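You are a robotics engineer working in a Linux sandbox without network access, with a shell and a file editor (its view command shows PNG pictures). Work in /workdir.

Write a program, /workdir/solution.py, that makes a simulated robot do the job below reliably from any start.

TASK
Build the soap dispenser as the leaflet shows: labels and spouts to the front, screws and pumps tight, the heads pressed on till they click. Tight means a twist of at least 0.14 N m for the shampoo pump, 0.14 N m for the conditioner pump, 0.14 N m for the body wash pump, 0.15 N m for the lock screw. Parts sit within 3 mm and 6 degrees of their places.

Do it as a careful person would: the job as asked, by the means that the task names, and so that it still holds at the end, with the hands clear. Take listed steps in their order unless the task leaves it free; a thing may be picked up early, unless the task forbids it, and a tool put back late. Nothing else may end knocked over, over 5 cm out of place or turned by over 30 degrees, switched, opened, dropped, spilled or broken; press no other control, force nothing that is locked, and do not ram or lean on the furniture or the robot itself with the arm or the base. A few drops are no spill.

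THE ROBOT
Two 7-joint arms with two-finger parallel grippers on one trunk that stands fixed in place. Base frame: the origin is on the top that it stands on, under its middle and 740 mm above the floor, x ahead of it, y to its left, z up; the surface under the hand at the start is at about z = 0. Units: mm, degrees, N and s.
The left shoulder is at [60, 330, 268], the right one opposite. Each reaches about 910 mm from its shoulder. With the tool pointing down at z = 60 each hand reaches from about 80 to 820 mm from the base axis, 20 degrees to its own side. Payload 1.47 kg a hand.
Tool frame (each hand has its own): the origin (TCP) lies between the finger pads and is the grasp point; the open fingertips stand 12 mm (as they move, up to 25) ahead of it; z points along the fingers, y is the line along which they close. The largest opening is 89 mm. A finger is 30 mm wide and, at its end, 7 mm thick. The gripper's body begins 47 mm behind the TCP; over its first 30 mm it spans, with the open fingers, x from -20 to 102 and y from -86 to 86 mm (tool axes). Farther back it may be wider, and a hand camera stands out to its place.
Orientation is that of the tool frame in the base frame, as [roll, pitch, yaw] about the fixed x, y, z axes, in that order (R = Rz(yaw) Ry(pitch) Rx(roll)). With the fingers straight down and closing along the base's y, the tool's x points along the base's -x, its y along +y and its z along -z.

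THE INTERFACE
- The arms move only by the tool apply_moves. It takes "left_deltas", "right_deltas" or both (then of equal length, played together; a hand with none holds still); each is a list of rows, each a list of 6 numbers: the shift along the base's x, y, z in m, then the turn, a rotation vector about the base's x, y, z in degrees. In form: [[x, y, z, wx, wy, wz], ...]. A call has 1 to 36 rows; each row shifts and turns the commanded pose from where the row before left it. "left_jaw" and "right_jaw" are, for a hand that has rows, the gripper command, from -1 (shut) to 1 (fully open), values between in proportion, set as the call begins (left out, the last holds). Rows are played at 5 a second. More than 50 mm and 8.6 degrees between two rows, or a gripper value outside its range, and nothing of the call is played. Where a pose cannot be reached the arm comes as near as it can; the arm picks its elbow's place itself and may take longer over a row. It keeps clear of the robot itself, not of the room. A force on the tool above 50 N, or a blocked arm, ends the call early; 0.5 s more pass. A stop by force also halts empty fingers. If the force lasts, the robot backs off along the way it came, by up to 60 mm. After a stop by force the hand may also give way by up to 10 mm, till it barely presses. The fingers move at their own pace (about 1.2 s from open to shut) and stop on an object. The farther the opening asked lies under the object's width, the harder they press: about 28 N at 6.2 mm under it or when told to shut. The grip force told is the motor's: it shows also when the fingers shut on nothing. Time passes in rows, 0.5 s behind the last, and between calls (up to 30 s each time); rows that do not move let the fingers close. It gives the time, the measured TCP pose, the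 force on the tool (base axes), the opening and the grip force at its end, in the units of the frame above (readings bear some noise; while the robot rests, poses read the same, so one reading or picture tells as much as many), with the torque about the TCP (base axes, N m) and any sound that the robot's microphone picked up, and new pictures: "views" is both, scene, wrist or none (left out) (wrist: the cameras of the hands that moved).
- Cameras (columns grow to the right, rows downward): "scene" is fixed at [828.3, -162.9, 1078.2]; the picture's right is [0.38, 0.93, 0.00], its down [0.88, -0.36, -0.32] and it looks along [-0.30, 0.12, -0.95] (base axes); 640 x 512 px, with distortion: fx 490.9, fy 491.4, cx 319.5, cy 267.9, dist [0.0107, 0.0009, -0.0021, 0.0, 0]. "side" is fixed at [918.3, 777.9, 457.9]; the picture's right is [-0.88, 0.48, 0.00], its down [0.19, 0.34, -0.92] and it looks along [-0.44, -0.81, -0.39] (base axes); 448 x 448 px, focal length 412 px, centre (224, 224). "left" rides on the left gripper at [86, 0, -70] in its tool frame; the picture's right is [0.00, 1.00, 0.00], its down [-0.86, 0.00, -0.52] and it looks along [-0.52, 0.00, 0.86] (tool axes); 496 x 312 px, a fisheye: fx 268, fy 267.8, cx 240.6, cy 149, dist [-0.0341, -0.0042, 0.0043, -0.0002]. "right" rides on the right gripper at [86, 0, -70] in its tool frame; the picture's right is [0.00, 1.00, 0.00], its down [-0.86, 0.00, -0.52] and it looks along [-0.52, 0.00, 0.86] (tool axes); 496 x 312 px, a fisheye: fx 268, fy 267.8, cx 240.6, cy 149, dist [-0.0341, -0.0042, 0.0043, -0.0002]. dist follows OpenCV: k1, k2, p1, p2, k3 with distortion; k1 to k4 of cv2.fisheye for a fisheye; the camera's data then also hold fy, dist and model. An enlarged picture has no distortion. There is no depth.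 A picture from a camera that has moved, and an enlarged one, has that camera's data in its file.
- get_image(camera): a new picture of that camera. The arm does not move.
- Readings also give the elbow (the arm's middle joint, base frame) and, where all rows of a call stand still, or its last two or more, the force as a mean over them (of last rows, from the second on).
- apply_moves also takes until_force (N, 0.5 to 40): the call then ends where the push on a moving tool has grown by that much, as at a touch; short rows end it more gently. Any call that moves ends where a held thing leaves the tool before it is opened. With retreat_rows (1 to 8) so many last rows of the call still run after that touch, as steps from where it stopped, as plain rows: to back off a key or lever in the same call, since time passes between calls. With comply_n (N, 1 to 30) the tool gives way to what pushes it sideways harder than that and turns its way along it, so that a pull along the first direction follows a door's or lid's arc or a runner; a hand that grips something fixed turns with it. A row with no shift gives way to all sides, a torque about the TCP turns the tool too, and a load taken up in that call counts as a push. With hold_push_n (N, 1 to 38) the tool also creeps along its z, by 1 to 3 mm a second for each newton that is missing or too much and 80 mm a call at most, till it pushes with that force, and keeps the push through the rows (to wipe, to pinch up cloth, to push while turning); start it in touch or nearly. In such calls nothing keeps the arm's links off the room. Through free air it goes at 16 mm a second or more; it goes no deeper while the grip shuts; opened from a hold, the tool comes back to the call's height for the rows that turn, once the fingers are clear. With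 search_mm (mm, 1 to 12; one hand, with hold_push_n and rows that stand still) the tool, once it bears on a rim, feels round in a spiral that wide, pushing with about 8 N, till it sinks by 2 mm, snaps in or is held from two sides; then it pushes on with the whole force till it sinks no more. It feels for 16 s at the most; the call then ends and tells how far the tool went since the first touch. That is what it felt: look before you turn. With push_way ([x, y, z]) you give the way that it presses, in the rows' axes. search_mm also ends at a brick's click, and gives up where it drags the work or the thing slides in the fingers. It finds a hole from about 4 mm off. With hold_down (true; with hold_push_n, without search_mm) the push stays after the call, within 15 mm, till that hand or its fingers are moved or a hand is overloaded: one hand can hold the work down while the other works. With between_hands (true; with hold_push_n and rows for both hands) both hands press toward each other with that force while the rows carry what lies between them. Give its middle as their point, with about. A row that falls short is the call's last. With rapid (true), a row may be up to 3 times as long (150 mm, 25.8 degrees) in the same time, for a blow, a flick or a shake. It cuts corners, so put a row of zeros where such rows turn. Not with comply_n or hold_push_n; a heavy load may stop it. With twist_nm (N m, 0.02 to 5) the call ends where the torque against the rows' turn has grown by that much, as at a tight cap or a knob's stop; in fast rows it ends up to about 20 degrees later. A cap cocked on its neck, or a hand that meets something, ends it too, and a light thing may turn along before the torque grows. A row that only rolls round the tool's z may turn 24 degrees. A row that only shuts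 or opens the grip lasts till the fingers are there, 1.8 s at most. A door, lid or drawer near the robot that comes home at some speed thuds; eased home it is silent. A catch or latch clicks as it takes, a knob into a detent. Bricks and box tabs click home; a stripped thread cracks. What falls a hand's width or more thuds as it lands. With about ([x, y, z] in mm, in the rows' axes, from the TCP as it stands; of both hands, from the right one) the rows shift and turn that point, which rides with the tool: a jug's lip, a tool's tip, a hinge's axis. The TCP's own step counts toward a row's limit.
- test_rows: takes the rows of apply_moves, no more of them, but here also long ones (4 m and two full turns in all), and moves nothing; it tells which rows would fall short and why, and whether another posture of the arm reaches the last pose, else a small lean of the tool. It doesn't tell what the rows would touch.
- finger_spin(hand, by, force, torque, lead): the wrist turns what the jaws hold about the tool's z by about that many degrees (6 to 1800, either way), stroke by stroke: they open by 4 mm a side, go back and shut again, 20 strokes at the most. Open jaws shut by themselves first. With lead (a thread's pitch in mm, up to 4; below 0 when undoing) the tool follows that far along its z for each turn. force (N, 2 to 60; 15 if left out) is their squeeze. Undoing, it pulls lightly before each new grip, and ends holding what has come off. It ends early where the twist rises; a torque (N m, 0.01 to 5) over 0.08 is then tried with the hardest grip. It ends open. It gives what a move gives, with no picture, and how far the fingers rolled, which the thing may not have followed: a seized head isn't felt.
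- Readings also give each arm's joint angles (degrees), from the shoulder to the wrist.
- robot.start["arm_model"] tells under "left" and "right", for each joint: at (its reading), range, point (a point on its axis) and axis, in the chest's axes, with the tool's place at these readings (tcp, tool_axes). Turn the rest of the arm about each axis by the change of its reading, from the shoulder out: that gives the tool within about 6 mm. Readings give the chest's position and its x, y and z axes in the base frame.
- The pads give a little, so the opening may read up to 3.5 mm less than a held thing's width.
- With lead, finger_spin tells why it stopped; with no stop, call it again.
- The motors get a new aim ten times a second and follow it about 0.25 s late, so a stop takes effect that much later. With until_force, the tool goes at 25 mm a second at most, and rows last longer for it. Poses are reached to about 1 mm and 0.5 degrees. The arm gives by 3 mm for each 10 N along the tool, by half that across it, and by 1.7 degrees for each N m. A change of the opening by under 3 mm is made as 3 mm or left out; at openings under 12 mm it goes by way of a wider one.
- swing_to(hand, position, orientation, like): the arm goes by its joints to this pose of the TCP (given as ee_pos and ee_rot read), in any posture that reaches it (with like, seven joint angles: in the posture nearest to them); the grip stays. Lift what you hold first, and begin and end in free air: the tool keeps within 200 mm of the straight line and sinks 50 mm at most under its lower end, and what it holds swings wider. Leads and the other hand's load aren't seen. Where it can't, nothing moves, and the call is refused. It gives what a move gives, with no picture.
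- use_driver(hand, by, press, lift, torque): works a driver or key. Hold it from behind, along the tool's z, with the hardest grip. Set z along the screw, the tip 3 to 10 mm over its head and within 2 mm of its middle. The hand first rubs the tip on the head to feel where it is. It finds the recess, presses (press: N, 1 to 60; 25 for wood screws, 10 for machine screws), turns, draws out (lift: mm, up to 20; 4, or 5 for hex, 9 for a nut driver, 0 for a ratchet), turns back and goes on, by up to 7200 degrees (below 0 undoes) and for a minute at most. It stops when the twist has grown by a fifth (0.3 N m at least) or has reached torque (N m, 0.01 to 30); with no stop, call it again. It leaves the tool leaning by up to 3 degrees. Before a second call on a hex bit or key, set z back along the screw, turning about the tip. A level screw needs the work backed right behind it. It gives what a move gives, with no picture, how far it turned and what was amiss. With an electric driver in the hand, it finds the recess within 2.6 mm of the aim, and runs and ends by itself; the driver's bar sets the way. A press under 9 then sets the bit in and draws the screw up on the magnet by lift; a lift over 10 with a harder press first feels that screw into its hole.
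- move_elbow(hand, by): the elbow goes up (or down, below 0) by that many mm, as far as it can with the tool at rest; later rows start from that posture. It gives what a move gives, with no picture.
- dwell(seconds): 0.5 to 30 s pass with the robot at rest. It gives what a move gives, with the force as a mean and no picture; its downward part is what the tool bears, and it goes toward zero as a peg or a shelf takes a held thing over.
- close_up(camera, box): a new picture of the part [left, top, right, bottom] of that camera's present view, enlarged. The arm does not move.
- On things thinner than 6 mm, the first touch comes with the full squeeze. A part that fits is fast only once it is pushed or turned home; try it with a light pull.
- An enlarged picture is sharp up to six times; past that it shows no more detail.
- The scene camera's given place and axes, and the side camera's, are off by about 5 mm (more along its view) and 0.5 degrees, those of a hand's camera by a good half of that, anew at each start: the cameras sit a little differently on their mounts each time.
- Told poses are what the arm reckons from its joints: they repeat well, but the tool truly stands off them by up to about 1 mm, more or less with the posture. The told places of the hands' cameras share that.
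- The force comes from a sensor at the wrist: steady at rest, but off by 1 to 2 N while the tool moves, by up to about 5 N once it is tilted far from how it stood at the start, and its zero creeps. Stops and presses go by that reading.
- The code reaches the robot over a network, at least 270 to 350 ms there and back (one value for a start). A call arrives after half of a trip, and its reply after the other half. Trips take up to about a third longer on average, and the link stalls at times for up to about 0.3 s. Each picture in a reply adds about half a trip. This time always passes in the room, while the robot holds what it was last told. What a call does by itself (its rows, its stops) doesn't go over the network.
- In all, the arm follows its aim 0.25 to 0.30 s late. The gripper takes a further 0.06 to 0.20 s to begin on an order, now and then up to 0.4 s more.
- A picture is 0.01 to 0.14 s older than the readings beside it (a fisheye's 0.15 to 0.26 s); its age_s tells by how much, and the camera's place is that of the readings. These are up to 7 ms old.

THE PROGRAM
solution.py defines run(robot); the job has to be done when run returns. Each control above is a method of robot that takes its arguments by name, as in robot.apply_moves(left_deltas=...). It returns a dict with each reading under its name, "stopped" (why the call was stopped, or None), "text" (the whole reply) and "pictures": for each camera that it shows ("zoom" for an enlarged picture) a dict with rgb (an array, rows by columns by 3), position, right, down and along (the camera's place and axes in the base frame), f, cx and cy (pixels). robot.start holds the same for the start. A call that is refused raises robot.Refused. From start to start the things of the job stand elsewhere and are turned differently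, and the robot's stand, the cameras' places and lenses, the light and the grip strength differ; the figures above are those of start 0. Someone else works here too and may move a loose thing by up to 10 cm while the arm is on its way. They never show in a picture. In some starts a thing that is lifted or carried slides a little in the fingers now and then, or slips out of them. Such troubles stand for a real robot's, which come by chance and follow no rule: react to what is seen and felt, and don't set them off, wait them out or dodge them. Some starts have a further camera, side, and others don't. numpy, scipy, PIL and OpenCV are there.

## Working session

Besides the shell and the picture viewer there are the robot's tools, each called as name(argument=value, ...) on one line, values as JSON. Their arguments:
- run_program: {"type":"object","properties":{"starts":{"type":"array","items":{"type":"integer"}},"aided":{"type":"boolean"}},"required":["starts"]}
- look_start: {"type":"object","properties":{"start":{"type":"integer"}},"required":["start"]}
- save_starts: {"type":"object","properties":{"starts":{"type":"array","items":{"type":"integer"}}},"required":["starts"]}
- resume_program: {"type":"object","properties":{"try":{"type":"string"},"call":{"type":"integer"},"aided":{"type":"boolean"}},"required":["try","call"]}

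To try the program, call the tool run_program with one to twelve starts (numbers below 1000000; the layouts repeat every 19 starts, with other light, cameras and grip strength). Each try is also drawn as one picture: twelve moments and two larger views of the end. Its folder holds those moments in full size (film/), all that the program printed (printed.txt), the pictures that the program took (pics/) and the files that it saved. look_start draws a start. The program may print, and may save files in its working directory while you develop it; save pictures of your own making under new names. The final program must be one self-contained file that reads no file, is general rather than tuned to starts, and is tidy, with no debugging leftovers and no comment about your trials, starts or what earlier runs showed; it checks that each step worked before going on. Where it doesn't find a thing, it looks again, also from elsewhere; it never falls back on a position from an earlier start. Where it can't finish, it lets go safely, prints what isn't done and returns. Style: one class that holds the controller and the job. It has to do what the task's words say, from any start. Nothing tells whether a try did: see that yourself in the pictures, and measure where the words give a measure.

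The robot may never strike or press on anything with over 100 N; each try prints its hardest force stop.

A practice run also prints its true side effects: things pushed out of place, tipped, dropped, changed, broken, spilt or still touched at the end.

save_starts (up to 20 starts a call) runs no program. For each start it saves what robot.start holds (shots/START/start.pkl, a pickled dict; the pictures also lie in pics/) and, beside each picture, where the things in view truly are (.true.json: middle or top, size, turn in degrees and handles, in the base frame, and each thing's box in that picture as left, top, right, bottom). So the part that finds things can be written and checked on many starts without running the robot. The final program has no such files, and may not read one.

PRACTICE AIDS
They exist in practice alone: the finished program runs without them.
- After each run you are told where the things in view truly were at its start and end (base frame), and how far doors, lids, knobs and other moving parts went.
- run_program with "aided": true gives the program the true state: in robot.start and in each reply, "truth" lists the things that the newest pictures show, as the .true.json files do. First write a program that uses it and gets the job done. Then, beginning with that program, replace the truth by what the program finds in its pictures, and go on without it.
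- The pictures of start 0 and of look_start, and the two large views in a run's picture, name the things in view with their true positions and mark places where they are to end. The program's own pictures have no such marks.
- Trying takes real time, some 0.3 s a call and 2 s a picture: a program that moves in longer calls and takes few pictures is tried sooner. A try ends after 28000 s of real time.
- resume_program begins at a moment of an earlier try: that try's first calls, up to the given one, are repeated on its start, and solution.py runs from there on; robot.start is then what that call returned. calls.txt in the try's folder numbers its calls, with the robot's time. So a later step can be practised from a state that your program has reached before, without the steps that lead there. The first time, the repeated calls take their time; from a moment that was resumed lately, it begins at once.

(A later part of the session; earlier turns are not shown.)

run_program(starts=[135,136,139,140,141,142,143,147,148,149,150,151], aided=true)

```text
start 135: the program ran to its end; ended at 1808 s after 610 calls; force stops 0; side effects: none; picture: runs/018_start135/film.png
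truly, at the start (base frame, mm): dispenser stand middle [488.0, -3.0, 58.0], turned 22.0 degrees; shampoo flask middle [399.0, -240.0, 67.0], turned 92.0 degrees; body wash flask middle [403.0, -325.0, 67.0], turned 92.0 degrees; conditioner flask middle [407.0, -410.0, 67.0], turned 92.0 degrees; drip grid middle [537.0, 270.0, 16.0], turned 91.0 degrees; bottle yoke middle [498.0, -321.0, 17.0], turned 92.0 degrees; drip pan middle [573.0, -318.0, 11.0], turned 92.0 degrees; shampoo pump middle [378.0, 306.0, 81.0], turned 91.0 degrees; body wash pump middle [379.0, 250.0, 81.0], turned 91.0 degrees; conditioner pump middle [376.0, 362.0, 81.0], turned 91.0 degrees; shampoo pump head middle [469.0, 343.0, 13.0], turned 91.0 degrees; conditioner pump head middle [472.0, 223.0, 13.0], turned 91.0 degrees; lock screw middle [590.0, 353.0, 16.0], turned 91.0 degrees; body wash pump head middle [471.0, 283.0, 13.0], turned 91.0 degrees; lock screw middle [607.0, 307.0, 8.0], turned -35.0 degrees; bottle tray middle [483.0, -322.0, 7.0], turned 92.0 degrees
truly, at the end (base frame, mm): dispenser stand middle [488.0, -4.0, 58.0], turned 22.0 degrees; shampoo flask middle [423.0, -8.0, 73.0], turned 23.0 degrees; body wash flask middle [539.0, 38.0, 73.0], turned 22.0 degrees; conditioner flask middle [481.0, 15.0, 73.0], turned 22.0 degrees; drip grid middle [500.0, -35.0, 26.0], turned -158.0 degrees; bottle yoke middle [481.0, 15.0, 118.0], turned -159.0 degrees; drip pan middle [500.0, -35.0, 17.0], turned -158.0 degrees; shampoo pump middle [423.0, -8.0, 88.0], turned 65.0 degrees; body wash pump middle [539.0, 38.0, 88.0], turned 53.0 degrees; conditioner pump middle [481.0, 15.0, 88.0], turned 54.0 degrees; shampoo pump head middle [430.0, -24.0, 157.0], turned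 22.0 degrees; conditioner pump head middle [488.0, -2.0, 157.0], turned 23.0 degrees; lock screw middle [577.0, 53.0, 115.0], turned 41.0 degrees; body wash pump head middle [546.0, 21.0, 157.0], turned 22.0 degrees; lock screw middle [384.0, -24.0, 115.0], turned 27.0 degrees; guest towel middle [256.0, 535.0, 24.0], its own corners [[373.0, 495.0, 7.0], [357.0, 599.0, 7.0], [149.0, 599.0, 25.0], [131.0, 475.0, 49.0]], 26% lying open
BAD [] []

start 136: the program ran to its end; ended at 1836 s after 640 calls; force stops 0; side effects: none; picture: runs/018_start136/film.png
truly, at the start (base frame, mm): dispenser stand middle [449.0, 70.0, 58.0], turned 9.0 degrees; shampoo flask middle [387.0, -220.0, 67.0], turned 90.0 degrees; body wash flask middle [387.0, -305.0, 67.0], turned 90.0 degrees; conditioner flask middle [387.0, -390.0, 67.0], turned 90.0 degrees; drip grid middle [537.0, 269.0, 16.0], turned 89.0 degrees; bottle yoke middle [482.0, -305.0, 17.0], turned 90.0 degrees; drip pan middle [557.0, -305.0, 11.0], turned 90.0 degrees; shampoo pump middle [379.0, 311.0, 81.0], turned 89.0 degrees; body wash pump middle [378.0, 255.0, 81.0], turned 89.0 degrees; conditioner pump middle [380.0, 367.0, 81.0], turned 89.0 degrees; shampoo pump head middle [472.0, 345.0, 13.0], turned 89.0 degrees; conditioner pump head middle [470.0, 225.0, 13.0], turned 89.0 degrees; lock screw middle [592.0, 350.0, 16.0], turned 89.0 degrees; body wash pump head middle [471.0, 285.0, 13.0], turned 89.0 degrees; lock screw middle [643.0, 336.0, 4.0], turned 127.0 degrees; pump tray middle [484.0, 309.0, 58.0], turned 89.0 degrees
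truly, at the end (base frame, mm): dispenser stand middle [449.0, 70.0, 58.0], turned 9.0 degrees; shampoo flask middle [385.0, 80.0, 73.0], turned 9.0 degrees; body wash flask middle [508.0, 99.0, 73.0], turned 9.0 degrees; conditioner flask middle [446.0, 90.0, 73.0], turned 9.0 degrees; drip grid middle [456.0, 38.0, 26.0], turned -171.0 degrees; bottle yoke middle [446.0, 90.0, 118.0], turned 9.0 degrees; drip pan middle [455.0, 37.0, 17.0], turned 9.0 degrees; shampoo pump middle [385.0, 80.0, 88.0], turned 38.0 degrees; body wash pump middle [508.0, 99.0, 88.0], turned 68.0 degrees; conditioner pump middle [446.0, 90.0, 88.0], turned 69.0 degrees; shampoo pump head middle [388.0, 62.0, 157.0], turned 10.0 degrees; conditioner pump head middle [449.0, 73.0, 157.0], turned 9.0 degrees; lock screw middle [549.0, 106.0, 115.0], turned -34.0 degrees; body wash pump head middle [510.0, 82.0, 157.0], turned 9.0 degrees; lock screw middle [343.0, 73.0, 115.0], turned -16.0 degrees; guest towel middle [256.0, 535.0, 24.0], its own corners [[373.0, 495.0, 7.0], [357.0, 599.0, 7.0], [149.0, 599.0, 25.0], [131.0, 475.0, 49.0]], 26% lying open
the green head: the green head does not click
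the green head: the green head does not come free
BAD [] []

start 139: the program ran to its end; ended at 1500 s after 471 calls; force stops 0; side effects: none; picture: runs/018_start139/film.png
truly, at the start (base frame, mm): dispenser stand middle [537.0, -1.0, 58.0], turned 110.0 degrees; shampoo flask middle [449.0, -242.0, 67.0], turned 85.0 degrees; body wash flask middle [442.0, -327.0, 67.0], turned 85.0 degrees; conditioner flask middle [435.0, -412.0, 67.0], turned 85.0 degrees; drip grid middle [581.0, 256.0, 16.0], turned 87.0 degrees; bottle yoke middle [537.0, -335.0, 17.0], turned 85.0 degrees; drip pan middle [611.0, -341.0, 11.0], turned 85.0 degrees; shampoo pump middle [425.0, 305.0, 81.0], turned 87.0 degrees; body wash pump middle [422.0, 249.0, 81.0], turned 87.0 degrees; conditioner pump middle [428.0, 361.0, 81.0], turned 87.0 degrees; shampoo pump head middle [519.0, 335.0, 13.0], turned 87.0 degrees; conditioner pump head middle [512.0, 215.0, 13.0], turned 87.0 degrees; lock screw middle [640.0, 335.0, 16.0], turned 87.0 degrees; body wash pump head middle [505.0, 273.0, 13.0], turned -123.0 degrees; lock screw middle [653.0, 295.0, 16.0], turned 61.0 degrees; soap dispenser leaflet middle [256.0, -18.0, 133.0], turned 90.0 degrees
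truly, at the end (base frame, mm): dispenser stand middle [535.0, -1.0, 58.0], turned 110.0 degrees; shampoo flask middle [539.0, -66.0, 73.0], turned 110.0 degrees; body wash flask middle [495.0, 50.0, 73.0], turned 110.0 degrees; conditioner flask middle [517.0, -8.0, 73.0], turned 110.0 degrees; drip grid middle [566.0, 10.0, 26.0], turned 110.0 degrees; bottle yoke middle [517.0, -8.0, 118.0], turned 111.0 degrees; drip pan middle [567.0, 11.0, 17.0], turned 110.0 degrees; shampoo pump middle [539.0, -66.0, 88.0], turned 47.0 degrees; body wash pump middle [495.0, 50.0, 88.0], turned 48.0 degrees; conditioner pump middle [517.0, -8.0, 88.0], turned 47.0 degrees; shampoo pump head middle [555.0, -60.0, 157.0], turned 110.0 degrees; conditioner pump head middle [534.0, -1.0, 157.0], turned 111.0 degrees; lock screw middle [481.0, 90.0, 116.0], turned 86.0 degrees; body wash pump head middle [511.0, 56.0, 157.0], turned 111.0 degrees; lock screw middle [552.0, -105.0, 121.0], turned 20.0 degrees; guest towel middle [306.0, 535.0, 24.0], its own corners [[423.0, 495.0, 7.0], [407.0, 599.0, 7.0], [199.0, 599.0, 25.0], [181.0, 475.0, 49.0]], 26% lying open
tightening the first screw: the first screw is not where it should be
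tightening the first screw: the first screw is not where it should be
tightening the first screw: the first screw is not where it should be
tightening the second screw: the fingers did not close on the screw
tightening the second screw: the fingers did not close on the screw
tightening the second screw: the fingers did not close on the screw
BAD ['tightening the first screw', 'tightening the second screw'] []

start 140: the program ran to its end; ended at 1708 s after 581 calls; force stops 0; side effects: none; picture: runs/018_start140/film.png
truly, at the start (base frame, mm): dispenser stand middle [503.0, -38.0, 58.0], turned -155.0 degrees; shampoo flask middle [394.0, -235.0, 67.0], turned 95.0 degrees; body wash flask middle [401.0, -320.0, 67.0], turned 95.0 degrees; conditioner flask middle [408.0, -405.0, 67.0], turned 95.0 degrees; drip grid middle [548.0, 261.0, 16.0], turned 86.0 degrees; bottle yoke middle [496.0, -312.0, 17.0], turned 95.0 degrees; drip pan middle [570.0, -306.0, 11.0], turned 95.0 degrees; shampoo pump middle [392.0, 312.0, 81.0], turned 86.0 degrees; body wash pump middle [388.0, 256.0, 81.0], turned 86.0 degrees; conditioner pump middle [396.0, 368.0, 81.0], turned 86.0 degrees; shampoo pump head middle [486.0, 340.0, 13.0], turned 86.0 degrees; conditioner pump head middle [478.0, 221.0, 13.0], turned 86.0 degrees; lock screw middle [607.0, 339.0, 16.0], turned 86.0 degrees; body wash pump head middle [490.0, 284.0, 13.0], turned 139.0 degrees; lock screw middle [604.0, 295.0, 16.0], turned 86.0 degrees; soap dispenser leaflet middle [209.0, -29.0, 133.0], turned 91.0 degrees
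truly, at the end (base frame, mm): dispenser stand middle [503.0, -37.0, 58.0], turned -155.0 degrees; shampoo flask middle [568.0, -29.0, 73.0], turned -156.0 degrees; body wash flask middle [454.0, -81.0, 73.0], turned -155.0 degrees; conditioner flask middle [511.0, -55.0, 73.0], turned -155.0 degrees; drip grid middle [490.0, -5.0, 26.0], turned -155.0 degrees; bottle yoke middle [511.0, -55.0, 118.0], turned -155.0 degrees; drip pan middle [489.0, -5.0, 17.0], turned -155.0 degrees; shampoo pump middle [568.0, -29.0, 88.0], turned 51.0 degrees; body wash pump middle [454.0, -81.0, 88.0], turned 51.0 degrees; conditioner pump middle [511.0, -55.0, 88.0], turned 52.0 degrees; shampoo pump head middle [510.0, 231.0, 13.0], turned -13.0 degrees; conditioner pump head middle [504.0, -39.0, 157.0], turned -155.0 degrees; lock screw middle [606.0, -12.0, 115.0], turned -16.0 degrees; body wash pump head middle [447.0, -65.0, 157.0], turned -155.0 degrees; lock screw middle [417.0, -99.0, 115.0], turned 17.0 degrees; guest towel middle [256.0, 535.0, 24.0], its own corners [[373.0, 495.0, 7.0], [357.0, 599.0, 7.0], [149.0, 599.0, 25.0], [131.0, 475.0, 49.0]], 26% lying open
the drip pan: the pan is not where it should be
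the orange head: the orange head is not where it should be
the orange head: there is no way to grip the orange head
the orange head: there is no way to grip the orange head
BAD ['the orange head'] []

start 141: the program ran to its end; ended at 1862 s after 638 calls; force stops 0; side effects: none; picture: runs/018_start141/film.png
truly, at the start (base frame, mm): dispenser stand middle [484.0, 55.0, 58.0], turned 145.0 degrees; shampoo flask middle [383.0, -190.0, 67.0], turned 89.0 degrees; body wash flask middle [381.0, -275.0, 67.0], turned 89.0 degrees; conditioner flask middle [379.0, -360.0, 67.0], turned 89.0 degrees; drip grid middle [541.0, 313.0, 16.0], turned 90.0 degrees; bottle yoke middle [476.0, -277.0, 17.0], turned 89.0 degrees; drip pan middle [551.0, -279.0, 11.0], turned 89.0 degrees; shampoo pump middle [382.0, 354.0, 81.0], turned 90.0 degrees; body wash pump middle [382.0, 298.0, 81.0], turned 90.0 degrees; conditioner pump middle [382.0, 410.0, 81.0], turned 90.0 degrees; shampoo pump head middle [475.0, 388.0, 13.0], turned 90.0 degrees; conditioner pump head middle [474.0, 268.0, 13.0], turned 90.0 degrees; lock screw middle [595.0, 395.0, 16.0], turned 90.0 degrees; body wash pump head middle [474.0, 328.0, 13.0], turned 90.0 degrees; lock screw middle [578.0, 351.0, 8.0], turned 45.0 degrees; soap dispenser leaflet middle [210.0, 50.0, 133.0], turned 90.0 degrees
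truly, at the end (base frame, mm): dispenser stand middle [484.0, 54.0, 58.0], turned 145.0 degrees; shampoo flask middle [523.0, 2.0, 73.0], turned 145.0 degrees; body wash flask middle [422.0, 73.0, 73.0], turned 144.0 degrees; conditioner flask middle [473.0, 38.0, 73.0], turned 146.0 degrees; drip grid middle [503.0, 80.0, 26.0], turned 145.0 degrees; bottle yoke middle [472.0, 38.0, 118.0], turned -36.0 degrees; drip pan middle [503.0, 81.0, 17.0], turned -35.0 degrees; shampoo pump middle [523.0, 2.0, 88.0], turned 56.0 degrees; body wash pump middle [422.0, 73.0, 88.0], turned 41.0 degrees; conditioner pump middle [473.0, 38.0, 88.0], turned 57.0 degrees; shampoo pump head middle [533.0, 16.0, 157.0], turned 144.0 degrees; conditioner pump head middle [483.0, 52.0, 157.0], turned 145.0 degrees; lock screw middle [557.0, -22.0, 121.0], turned -35.0 degrees; body wash pump head middle [432.0, 87.0, 160.0], turned 143.0 degrees; lock screw middle [387.0, 97.0, 115.0], turned -162.0 degrees; guest towel middle [256.0, 585.0, 24.0], its own corners [[373.0, 545.0, 7.0], [357.0, 649.0, 7.0], [149.0, 649.0, 25.0], [131.0, 525.0, 49.0]], 26% lying open
tightening the first screw: the first screw is not where it should be
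tightening the first screw: the first screw is not where it should be
tightening the first screw: the first screw is not where it should be
the blue head: the blue head does not click
the blue head: the blue head does not come free
the blue head: the blue head does not come free
BAD ['tightening the first screw', 'the blue head'] []

start 142: the program ran to its end; ended at 1912 s after 666 calls; force stops 0; side effects: none; picture: runs/018_start142/film.png
truly, at the start (base frame, mm): dispenser stand middle [561.0, 32.0, 58.0], turned 153.0 degrees; shampoo flask middle [453.0, -185.0, 67.0], turned 92.0 degrees; body wash flask middle [456.0, -269.0, 67.0], turned 92.0 degrees; conditioner flask middle [459.0, -354.0, 67.0], turned 92.0 degrees; drip grid middle [598.0, 315.0, 16.0], turned 93.0 degrees; bottle yoke middle [551.0, -266.0, 17.0], turned 92.0 degrees; drip pan middle [626.0, -264.0, 11.0], turned 92.0 degrees; shampoo pump middle [437.0, 347.0, 81.0], turned 93.0 degrees; body wash pump middle [439.0, 291.0, 81.0], turned 93.0 degrees; conditioner pump middle [434.0, 403.0, 81.0], turned 93.0 degrees; shampoo pump head middle [528.0, 387.0, 13.0], turned 93.0 degrees; conditioner pump head middle [533.0, 267.0, 13.0], turned 93.0 degrees; lock screw middle [648.0, 399.0, 16.0], turned 93.0 degrees; body wash pump head middle [531.0, 320.0, 13.0], turned 151.0 degrees; lock screw middle [650.0, 355.0, 16.0], turned 93.0 degrees; soap dispenser leaflet middle [263.0, 83.0, 133.0], turned 86.0 degrees
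truly, at the end (base frame, mm): dispenser stand middle [558.0, 33.0, 58.0], turned 153.0 degrees; shampoo flask middle [604.0, -13.0, 73.0], turned 153.0 degrees; body wash flask middle [493.0, 44.0, 73.0], turned 153.0 degrees; conditioner flask middle [549.0, 15.0, 73.0], turned 153.0 degrees; drip grid middle [574.0, 62.0, 26.0], turned 153.0 degrees; bottle yoke middle [549.0, 16.0, 118.0], turned -27.0 degrees; drip pan middle [574.0, 63.0, 17.0], turned -27.0 degrees; shampoo pump middle [604.0, -13.0, 88.0], turned 65.0 degrees; body wash pump middle [493.0, 44.0, 88.0], turned 66.0 degrees; conditioner pump middle [549.0, 15.0, 88.0], turned 67.0 degrees; shampoo pump head middle [613.0, 2.0, 158.0], turned 152.0 degrees; conditioner pump head middle [557.0, 31.0, 157.0], turned 152.0 degrees; lock screw middle [641.0, -33.0, 115.0], turned -16.0 degrees; body wash pump head middle [501.0, 59.0, 160.0], turned 154.0 degrees; lock screw middle [456.0, 63.0, 115.0], turned 58.0 degrees; guest towel middle [306.0, 585.0, 24.0], its own corners [[423.0, 545.0, 7.0], [407.0, 649.0, 7.0], [199.0, 649.0, 25.0], [181.0, 525.0, 49.0]], 26% lying open
the yoke: the yoke slipped out of the fingers
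tightening the first screw: the first screw is not where it should be
the blue head: the blue head does not click
the blue head: the blue head does not come free
the blue head: the blue head does not come free
BAD ['the blue head'] []

start 143: the program ran to its end; ended at 1930 s after 655 calls; force stops 0; side effects: none; picture: runs/018_start143/film.png
truly, at the start (base frame, mm): dispenser stand middle [557.0, -82.0, 58.0], turned -82.0 degrees; shampoo flask middle [449.0, -331.0, 67.0], turned 93.0 degrees; body wash flask middle [452.0, -416.0, 67.0], turned 93.0 degrees; conditioner flask middle [456.0, -501.0, 67.0], turned 93.0 degrees; drip grid middle [578.0, 171.0, 16.0], turned 91.0 degrees; bottle yoke middle [547.0, -411.0, 17.0], turned 93.0 degrees; drip pan middle [622.0, -408.0, 11.0], turned 93.0 degrees; shampoo pump middle [419.0, 209.0, 81.0], turned 91.0 degrees; body wash pump middle [419.0, 153.0, 81.0], turned 91.0 degrees; conditioner pump middle [418.0, 265.0, 81.0], turned 91.0 degrees; shampoo pump head middle [511.0, 245.0, 13.0], turned 91.0 degrees; conditioner pump head middle [512.0, 125.0, 13.0], turned 91.0 degrees; lock screw middle [645.0, 251.0, 16.0], turned -171.0 degrees; body wash pump head middle [511.0, 185.0, 13.0], turned 91.0 degrees; lock screw middle [632.0, 209.0, 16.0], turned 91.0 degrees; soap dispenser leaflet middle [255.0, -68.0, 133.0], turned 91.0 degrees
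truly, at the end (base frame, mm): dispenser stand middle [556.0, -82.0, 58.0], turned -83.0 degrees; shampoo flask middle [568.0, -18.0, 73.0], turned -82.0 degrees; body wash flask middle [584.0, -141.0, 73.0], turned -83.0 degrees; conditioner flask middle [576.0, -80.0, 73.0], turned -83.0 degrees; drip grid middle [522.0, -88.0, 26.0], turned 97.0 degrees; bottle yoke middle [576.0, -80.0, 118.0], turned -82.0 degrees; drip pan middle [522.0, -87.0, 17.0], turned -83.0 degrees; shampoo pump middle [568.0, -18.0, 88.0], turned 75.0 degrees; body wash pump middle [584.0, -141.0, 88.0], turned 38.0 degrees; conditioner pump middle [576.0, -80.0, 88.0], turned 37.0 degrees; shampoo pump head middle [551.0, -21.0, 157.0], turned -83.0 degrees; conditioner pump head middle [437.0, -73.0, 8.0], turned 133.0 degrees; lock screw middle [589.0, -183.0, 115.0], turned 25.0 degrees; body wash pump head middle [566.0, -144.0, 157.0], turned -82.0 degrees; lock screw middle [563.0, 23.0, 115.0], turned 58.0 degrees; guest towel middle [306.0, 435.0, 24.0], its own corners [[423.0, 395.0, 7.0], [407.0, 499.0, 7.0], [199.0, 499.0, 25.0], [181.0, 375.0, 49.0]], 26% lying open
the green head: the green head does not click
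the green head: the green head does not come free
the green head: the fingers did not close on the green head
the blue head: the blue head does not click
the blue head: the blue head does not come free
the blue head: the blue head does not come free
BAD ['the green head', 'the blue head'] []

start 147: the program ran to its end; ended at 1782 s after 534 calls; force stops 0; side effects: none; picture: runs/018_start147/film.png
truly, at the start (base frame, mm): dispenser stand middle [423.0, -34.0, 58.0], turned 29.0 degrees; shampoo flask middle [354.0, -274.0, 67.0], turned 87.0 degrees; body wash flask middle [349.0, -358.0, 67.0], turned 87.0 degrees; conditioner flask middle [345.0, -443.0, 67.0], turned 87.0 degrees; drip grid middle [479.0, 225.0, 16.0], turned 90.0 degrees; bottle yoke middle [444.0, -363.0, 17.0], turned 87.0 degrees; drip pan middle [519.0, -367.0, 11.0], turned 87.0 degrees; shampoo pump middle [320.0, 265.0, 81.0], turned 90.0 degrees; body wash pump middle [320.0, 209.0, 81.0], turned 90.0 degrees; conditioner pump middle [320.0, 321.0, 81.0], turned 90.0 degrees; shampoo pump head middle [413.0, 300.0, 13.0], turned 90.0 degrees; conditioner pump head middle [413.0, 180.0, 13.0], turned 90.0 degrees; lock screw middle [516.0, 294.0, 8.0], turned -139.0 degrees; body wash pump head middle [413.0, 240.0, 13.0], turned 90.0 degrees; lock screw middle [533.0, 263.0, 16.0], turned 90.0 degrees; bottle tray middle [429.0, -363.0, 7.0], turned 87.0 degrees
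truly, at the end (base frame, mm): dispenser stand middle [351.0, 124.0, 64.0], turned -36.0 degrees; shampoo flask middle [313.0, 175.0, 83.0], turned -36.0 degrees; body wash flask middle [413.0, 102.0, 79.0], turned -36.0 degrees; conditioner flask middle [363.0, 139.0, 81.0], turned -37.0 degrees; drip grid middle [333.0, 99.0, 30.0], turned 144.0 degrees; bottle yoke middle [362.0, 136.0, 126.0], turned 144.0 degrees; drip pan middle [332.0, 99.0, 22.0], turned 144.0 degrees; shampoo pump middle [344.0, 310.0, 81.0], turned 85.0 degrees; body wash pump middle [338.0, 254.0, 81.0], turned 85.0 degrees; conditioner pump middle [349.0, 366.0, 81.0], turned 85.0 degrees; shampoo pump head middle [436.0, 333.0, 13.0], turned 84.0 degrees; conditioner pump head middle [428.0, 218.0, 13.0], turned 88.0 degrees; lock screw middle [279.0, 197.0, 130.0], turned -169.0 degrees; body wash pump head middle [431.0, 275.0, 13.0], turned 84.0 degrees; lock screw middle [447.0, 75.0, 119.0], turned -20.0 degrees; guest towel middle [208.0, 503.0, 24.0], its own corners [[329.0, 479.0, 7.0], [300.0, 580.0, 7.0], [94.0, 553.0, 25.0], [92.0, 429.0, 49.0]], 26% lying open
tightening the first screw: the first screw does not turn tight
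tightening the first screw: the first screw is not where it should be
tightening the first screw: the first screw is not where it should be
tightening the second screw: the controller broke the call off; the robot may have moved
tightening the second screw: the left hand was stopped: stopped in row 9 (left hand): the held thing left the tool; the commanded pose is now the measured one
tightening the second screw: the stand is not where it should be
the orange pump: the stand is not where it should be
the orange pump: the stand is not where it should be
the orange pump: the stand is not where it should be
the green pump: the stand is not where it should be
the green pump: the stand is not where it should be
the green pump: the stand is not where it should be
the blue pump: the stand is not where it should be
the blue pump: the stand is not where it should be
the blue pump: the stand is not where it should be
BAD ['tightening the first screw', 'tightening the second screw', 'the orange pump', 'the green pump', 'the blue pump'] []

start 148: the program ran to its end; ended at 1966 s after 692 calls; force stops 0; side effects: none; picture: runs/018_start148/film.png
truly, at the start (base frame, mm): dispenser stand middle [525.0, -105.0, 58.0], turned 145.0 degrees; shampoo flask middle [443.0, -319.0, 67.0], turned 93.0 degrees; body wash flask middle [447.0, -404.0, 67.0], turned 93.0 degrees; conditioner flask middle [452.0, -488.0, 67.0], turned 93.0 degrees; drip grid middle [604.0, 166.0, 16.0], turned 93.0 degrees; bottle yoke middle [542.0, -399.0, 17.0], turned 93.0 degrees; drip pan middle [617.0, -395.0, 11.0], turned 93.0 degrees; shampoo pump middle [443.0, 199.0, 81.0], turned 93.0 degrees; body wash pump middle [446.0, 143.0, 81.0], turned 93.0 degrees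; conditioner pump middle [441.0, 255.0, 81.0], turned 93.0 degrees; shampoo pump head middle [534.0, 238.0, 13.0], turned 93.0 degrees; conditioner pump head middle [540.0, 118.0, 13.0], turned 93.0 degrees; lock screw middle [654.0, 251.0, 16.0], turned 93.0 degrees; body wash pump head middle [526.0, 159.0, 13.0], turned -74.0 degrees; lock screw middle [648.0, 185.0, 8.0], turned -67.0 degrees; soap dispenser leaflet middle [265.0, -85.0, 133.0], turned 91.0 degrees
truly, at the end (base frame, mm): dispenser stand middle [525.0, -104.0, 58.0], turned 144.0 degrees; shampoo flask middle [564.0, -156.0, 73.0], turned 144.0 degrees; body wash flask middle [463.0, -84.0, 73.0], turned 144.0 degrees; conditioner flask middle [513.0, -120.0, 73.0], turned 145.0 degrees; drip grid middle [546.0, -76.0, 26.0], turned 145.0 degrees; bottle yoke middle [514.0, -120.0, 118.0], turned 144.0 degrees; drip pan middle [545.0, -76.0, 17.0], turned 145.0 degrees; shampoo pump middle [564.0, -156.0, 88.0], turned 57.0 degrees; body wash pump middle [463.0, -84.0, 88.0], turned 88.0 degrees; conditioner pump middle [513.0, -120.0, 88.0], turned 59.0 degrees; shampoo pump head middle [575.0, -142.0, 157.0], turned 145.0 degrees; conditioner pump head middle [523.0, -106.0, 157.0], turned 145.0 degrees; lock screw middle [598.0, -181.0, 115.0], turned -25.0 degrees; body wash pump head middle [505.0, -52.0, 30.0], turned 22.0 degrees; lock screw middle [429.0, -60.0, 115.0], turned -86.0 degrees; guest towel middle [306.0, 435.0, 24.0], its own corners [[423.0, 395.0, 7.0], [407.0, 499.0, 7.0], [199.0, 499.0, 25.0], [181.0, 375.0, 49.0]], 26% lying open
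the blue head: the blue head does not click
the blue head: the blue head is not where it should be
the blue head: there is no way to grip the blue head
BAD ['the blue head'] []

start 149: the program ran to its end; ended at 1734 s after 605 calls; force stops 0; side effects: none; picture: runs/018_start149/film.png
truly, at the start (base frame, mm): dispenser stand middle [536.0, 51.0, 58.0], turned -105.0 degrees; shampoo flask middle [432.0, -193.0, 67.0], turned 93.0 degrees; body wash flask middle [436.0, -278.0, 67.0], turned 93.0 degrees; conditioner flask middle [440.0, -363.0, 67.0], turned 93.0 degrees; drip grid middle [579.0, 325.0, 16.0], turned 90.0 degrees; bottle yoke middle [531.0, -273.0, 17.0], turned 93.0 degrees; drip pan middle [606.0, -270.0, 11.0], turned 93.0 degrees; shampoo pump middle [420.0, 365.0, 81.0], turned 90.0 degrees; body wash pump middle [420.0, 309.0, 81.0], turned 90.0 degrees; conditioner pump middle [420.0, 421.0, 81.0], turned 90.0 degrees; shampoo pump head middle [513.0, 400.0, 13.0], turned 90.0 degrees; conditioner pump head middle [513.0, 280.0, 13.0], turned 90.0 degrees; lock screw middle [633.0, 407.0, 16.0], turned 90.0 degrees; body wash pump head middle [504.0, 340.0, 13.0], turned 165.0 degrees; lock screw middle [633.0, 363.0, 16.0], turned 90.0 degrees; soap dispenser leaflet middle [260.0, 50.0, 133.0], turned 90.0 degrees
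truly, at the end (base frame, mm): dispenser stand middle [535.0, 51.0, 58.0], turned -105.0 degrees; shampoo flask middle [570.0, 105.0, 73.0], turned -105.0 degrees; body wash flask middle [538.0, -15.0, 73.0], turned -105.0 degrees; conditioner flask middle [555.0, 45.0, 73.0], turned -105.0 degrees; drip grid middle [502.0, 59.0, 26.0], turned 75.0 degrees; bottle yoke middle [555.0, 45.0, 118.0], turned 75.0 degrees; drip pan middle [502.0, 59.0, 17.0], turned 75.0 degrees; shampoo pump middle [570.0, 105.0, 88.0], turned 75.0 degrees; body wash pump middle [538.0, -15.0, 88.0], turned 45.0 degrees; conditioner pump middle [555.0, 45.0, 88.0], turned 75.0 degrees; shampoo pump head middle [554.0, 109.0, 157.0], turned -105.0 degrees; conditioner pump head middle [537.0, 49.0, 157.0], turned -105.0 degrees; lock screw middle [527.0, -55.0, 115.0], turned -25.0 degrees; body wash pump head middle [521.0, -10.0, 157.0], turned -105.0 degrees; lock screw middle [582.0, 146.0, 115.0], turned 65.0 degrees; guest towel middle [306.0, 585.0, 24.0], its own corners [[423.0, 545.0, 7.0], [407.0, 649.0, 7.0], [199.0, 649.0, 25.0], [181.0, 525.0, 49.0]], 26% lying open
the orange flask: the orange flask does not go into its place
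the green head: the green head does not click
the green head: the green head does not come free
the green head: the green head does not come free
BAD ['the green head'] []

start 150: the program ran to its end; ended at 2101 s after 773 calls; force stops 0; side effects: none; picture: runs/018_start150/film.png
truly, at the start (base frame, mm): dispenser stand middle [537.0, 77.0, 58.0], turned -111.0 degrees; shampoo flask middle [450.0, -144.0, 67.0], turned 90.0 degrees; body wash flask middle [450.0, -229.0, 67.0], turned 90.0 degrees; conditioner flask middle [449.0, -314.0, 67.0], turned 90.0 degrees; drip grid middle [582.0, 355.0, 16.0], turned 87.0 degrees; bottle yoke middle [545.0, -229.0, 17.0], turned 90.0 degrees; drip pan middle [620.0, -230.0, 11.0], turned 90.0 degrees; shampoo pump middle [426.0, 404.0, 81.0], turned 87.0 degrees; body wash pump middle [422.0, 348.0, 81.0], turned 87.0 degrees; conditioner pump middle [429.0, 460.0, 81.0], turned 87.0 degrees; shampoo pump head middle [533.0, 428.0, 13.0], turned 143.0 degrees; conditioner pump head middle [513.0, 314.0, 13.0], turned 87.0 degrees; lock screw middle [641.0, 434.0, 16.0], turned 87.0 degrees; body wash pump head middle [517.0, 374.0, 13.0], turned 87.0 degrees; lock screw middle [638.0, 390.0, 16.0], turned 87.0 degrees; soap dispenser leaflet middle [263.0, 39.0, 133.0], turned 92.0 degrees
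truly, at the end (base frame, mm): dispenser stand middle [537.0, 77.0, 58.0], turned -111.0 degrees; shampoo flask middle [578.0, 128.0, 73.0], turned -110.0 degrees; body wash flask middle [533.0, 12.0, 73.0], turned -111.0 degrees; conditioner flask middle [555.0, 70.0, 73.0], turned -110.0 degrees; drip grid middle [506.0, 91.0, 22.0], turned -111.0 degrees; bottle yoke middle [556.0, 71.0, 118.0], turned 69.0 degrees; drip pan middle [621.0, -199.0, 11.0], turned 90.0 degrees; shampoo pump middle [578.0, 128.0, 88.0], turned 60.0 degrees; body wash pump middle [533.0, 12.0, 88.0], turned 66.0 degrees; conditioner pump middle [555.0, 70.0, 88.0], turned 35.0 degrees; shampoo pump head middle [561.0, 134.0, 157.0], turned -110.0 degrees; conditioner pump head middle [433.0, 183.0, 9.0], turned 30.0 degrees; lock screw middle [518.0, -27.0, 115.0], turned -29.0 degrees; body wash pump head middle [517.0, 374.0, 13.0], turned 87.0 degrees; lock screw middle [593.0, 167.0, 115.0], turned 59.0 degrees; soap dispenser leaflet middle [263.0, 39.0, 133.0], turned 92.0 degrees
the drip pan: the pan does not go into its place
the drip pan: the pan does not go into its place
the drip pan: the pan does not go into its place
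the drip grid: the grid slipped out of the fingers
the orange flask: the orange flask slipped out of the fingers
the orange flask: the fingers met something over the orange flask
time up

start 151: the program ran to its end; ended at 1996 s after 655 calls; force stops 0; side effects: none; picture: runs/018_start151/film.png
truly, at the start (base frame, mm): dispenser stand middle [558.0, -124.0, 58.0], turned 32.0 degrees; shampoo flask middle [445.0, -330.0, 67.0], turned 90.0 degrees; body wash flask middle [445.0, -415.0, 67.0], turned 90.0 degrees; conditioner flask middle [445.0, -500.0, 67.0], turned 90.0 degrees; drip grid middle [586.0, 171.0, 16.0], turned 93.0 degrees; bottle yoke middle [540.0, -415.0, 17.0], turned 90.0 degrees; drip pan middle [615.0, -415.0, 11.0], turned 90.0 degrees; shampoo pump middle [425.0, 203.0, 81.0], turned 93.0 degrees; body wash pump middle [428.0, 147.0, 81.0], turned 93.0 degrees; conditioner pump middle [423.0, 259.0, 81.0], turned 93.0 degrees; shampoo pump head middle [516.0, 243.0, 13.0], turned 93.0 degrees; conditioner pump head middle [522.0, 123.0, 13.0], turned 93.0 degrees; lock screw middle [636.0, 256.0, 16.0], turned 93.0 degrees; body wash pump head middle [519.0, 183.0, 13.0], turned 93.0 degrees; lock screw middle [656.0, 214.0, 8.0], turned -143.0 degrees; soap dispenser leaflet middle [254.0, -171.0, 133.0], turned 92.0 degrees
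truly, at the end (base frame, mm): dispenser stand middle [559.0, -124.0, 58.0], turned 32.0 degrees; shampoo flask middle [496.0, -140.0, 73.0], turned 32.0 degrees; body wash flask middle [602.0, -75.0, 73.0], turned 32.0 degrees; conditioner flask middle [549.0, -108.0, 73.0], turned 32.0 degrees; drip grid middle [577.0, -154.0, 26.0], turned 31.0 degrees; bottle yoke middle [549.0, -108.0, 118.0], turned -148.0 degrees; drip pan middle [576.0, -154.0, 17.0], turned -149.0 degrees; shampoo pump middle [496.0, -140.0, 88.0], turned 64.0 degrees; body wash pump middle [602.0, -75.0, 88.0], turned 64.0 degrees; conditioner pump middle [549.0, -108.0, 88.0], turned 64.0 degrees; shampoo pump head middle [505.0, -154.0, 157.0], turned 32.0 degrees; conditioner pump head middle [558.0, -123.0, 157.0], turned 32.0 degrees; lock screw middle [637.0, -53.0, 115.0], turned -65.0 degrees; body wash pump head middle [611.0, -90.0, 157.0], turned 31.0 degrees; lock screw middle [460.0, -162.0, 115.0], turned -6.0 degrees; guest towel middle [306.0, 435.0, 24.0], its own corners [[423.0, 395.0, 7.0], [407.0, 499.0, 7.0], [199.0, 499.0, 25.0], [181.0, 375.0, 49.0]], 26% lying open
the yoke: the yoke slipped out of the fingers
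the second screw: the fingers did not close on the second screw
tightening the second screw: the second screw is not where it should be
BAD [] []
```

```bash
cd /workdir; ls; ls runs | tail -20
```

```text
__pycache__
build.sh
dev
lg.sh
lq.sh
mk.sh
mont.py
old_src
pics
pv.py
runs
shots
solution.py
src
start0
tab.py
016_start109
016_start110
016_start113
016_start95
016_start96
016_start97
016_start98
017_start0
018_start135
018_start136
018_start139
018_start140
018_start141
018_start142
018_start143
018_start147
018_start148
018_start149
018_start150
018_start151
```

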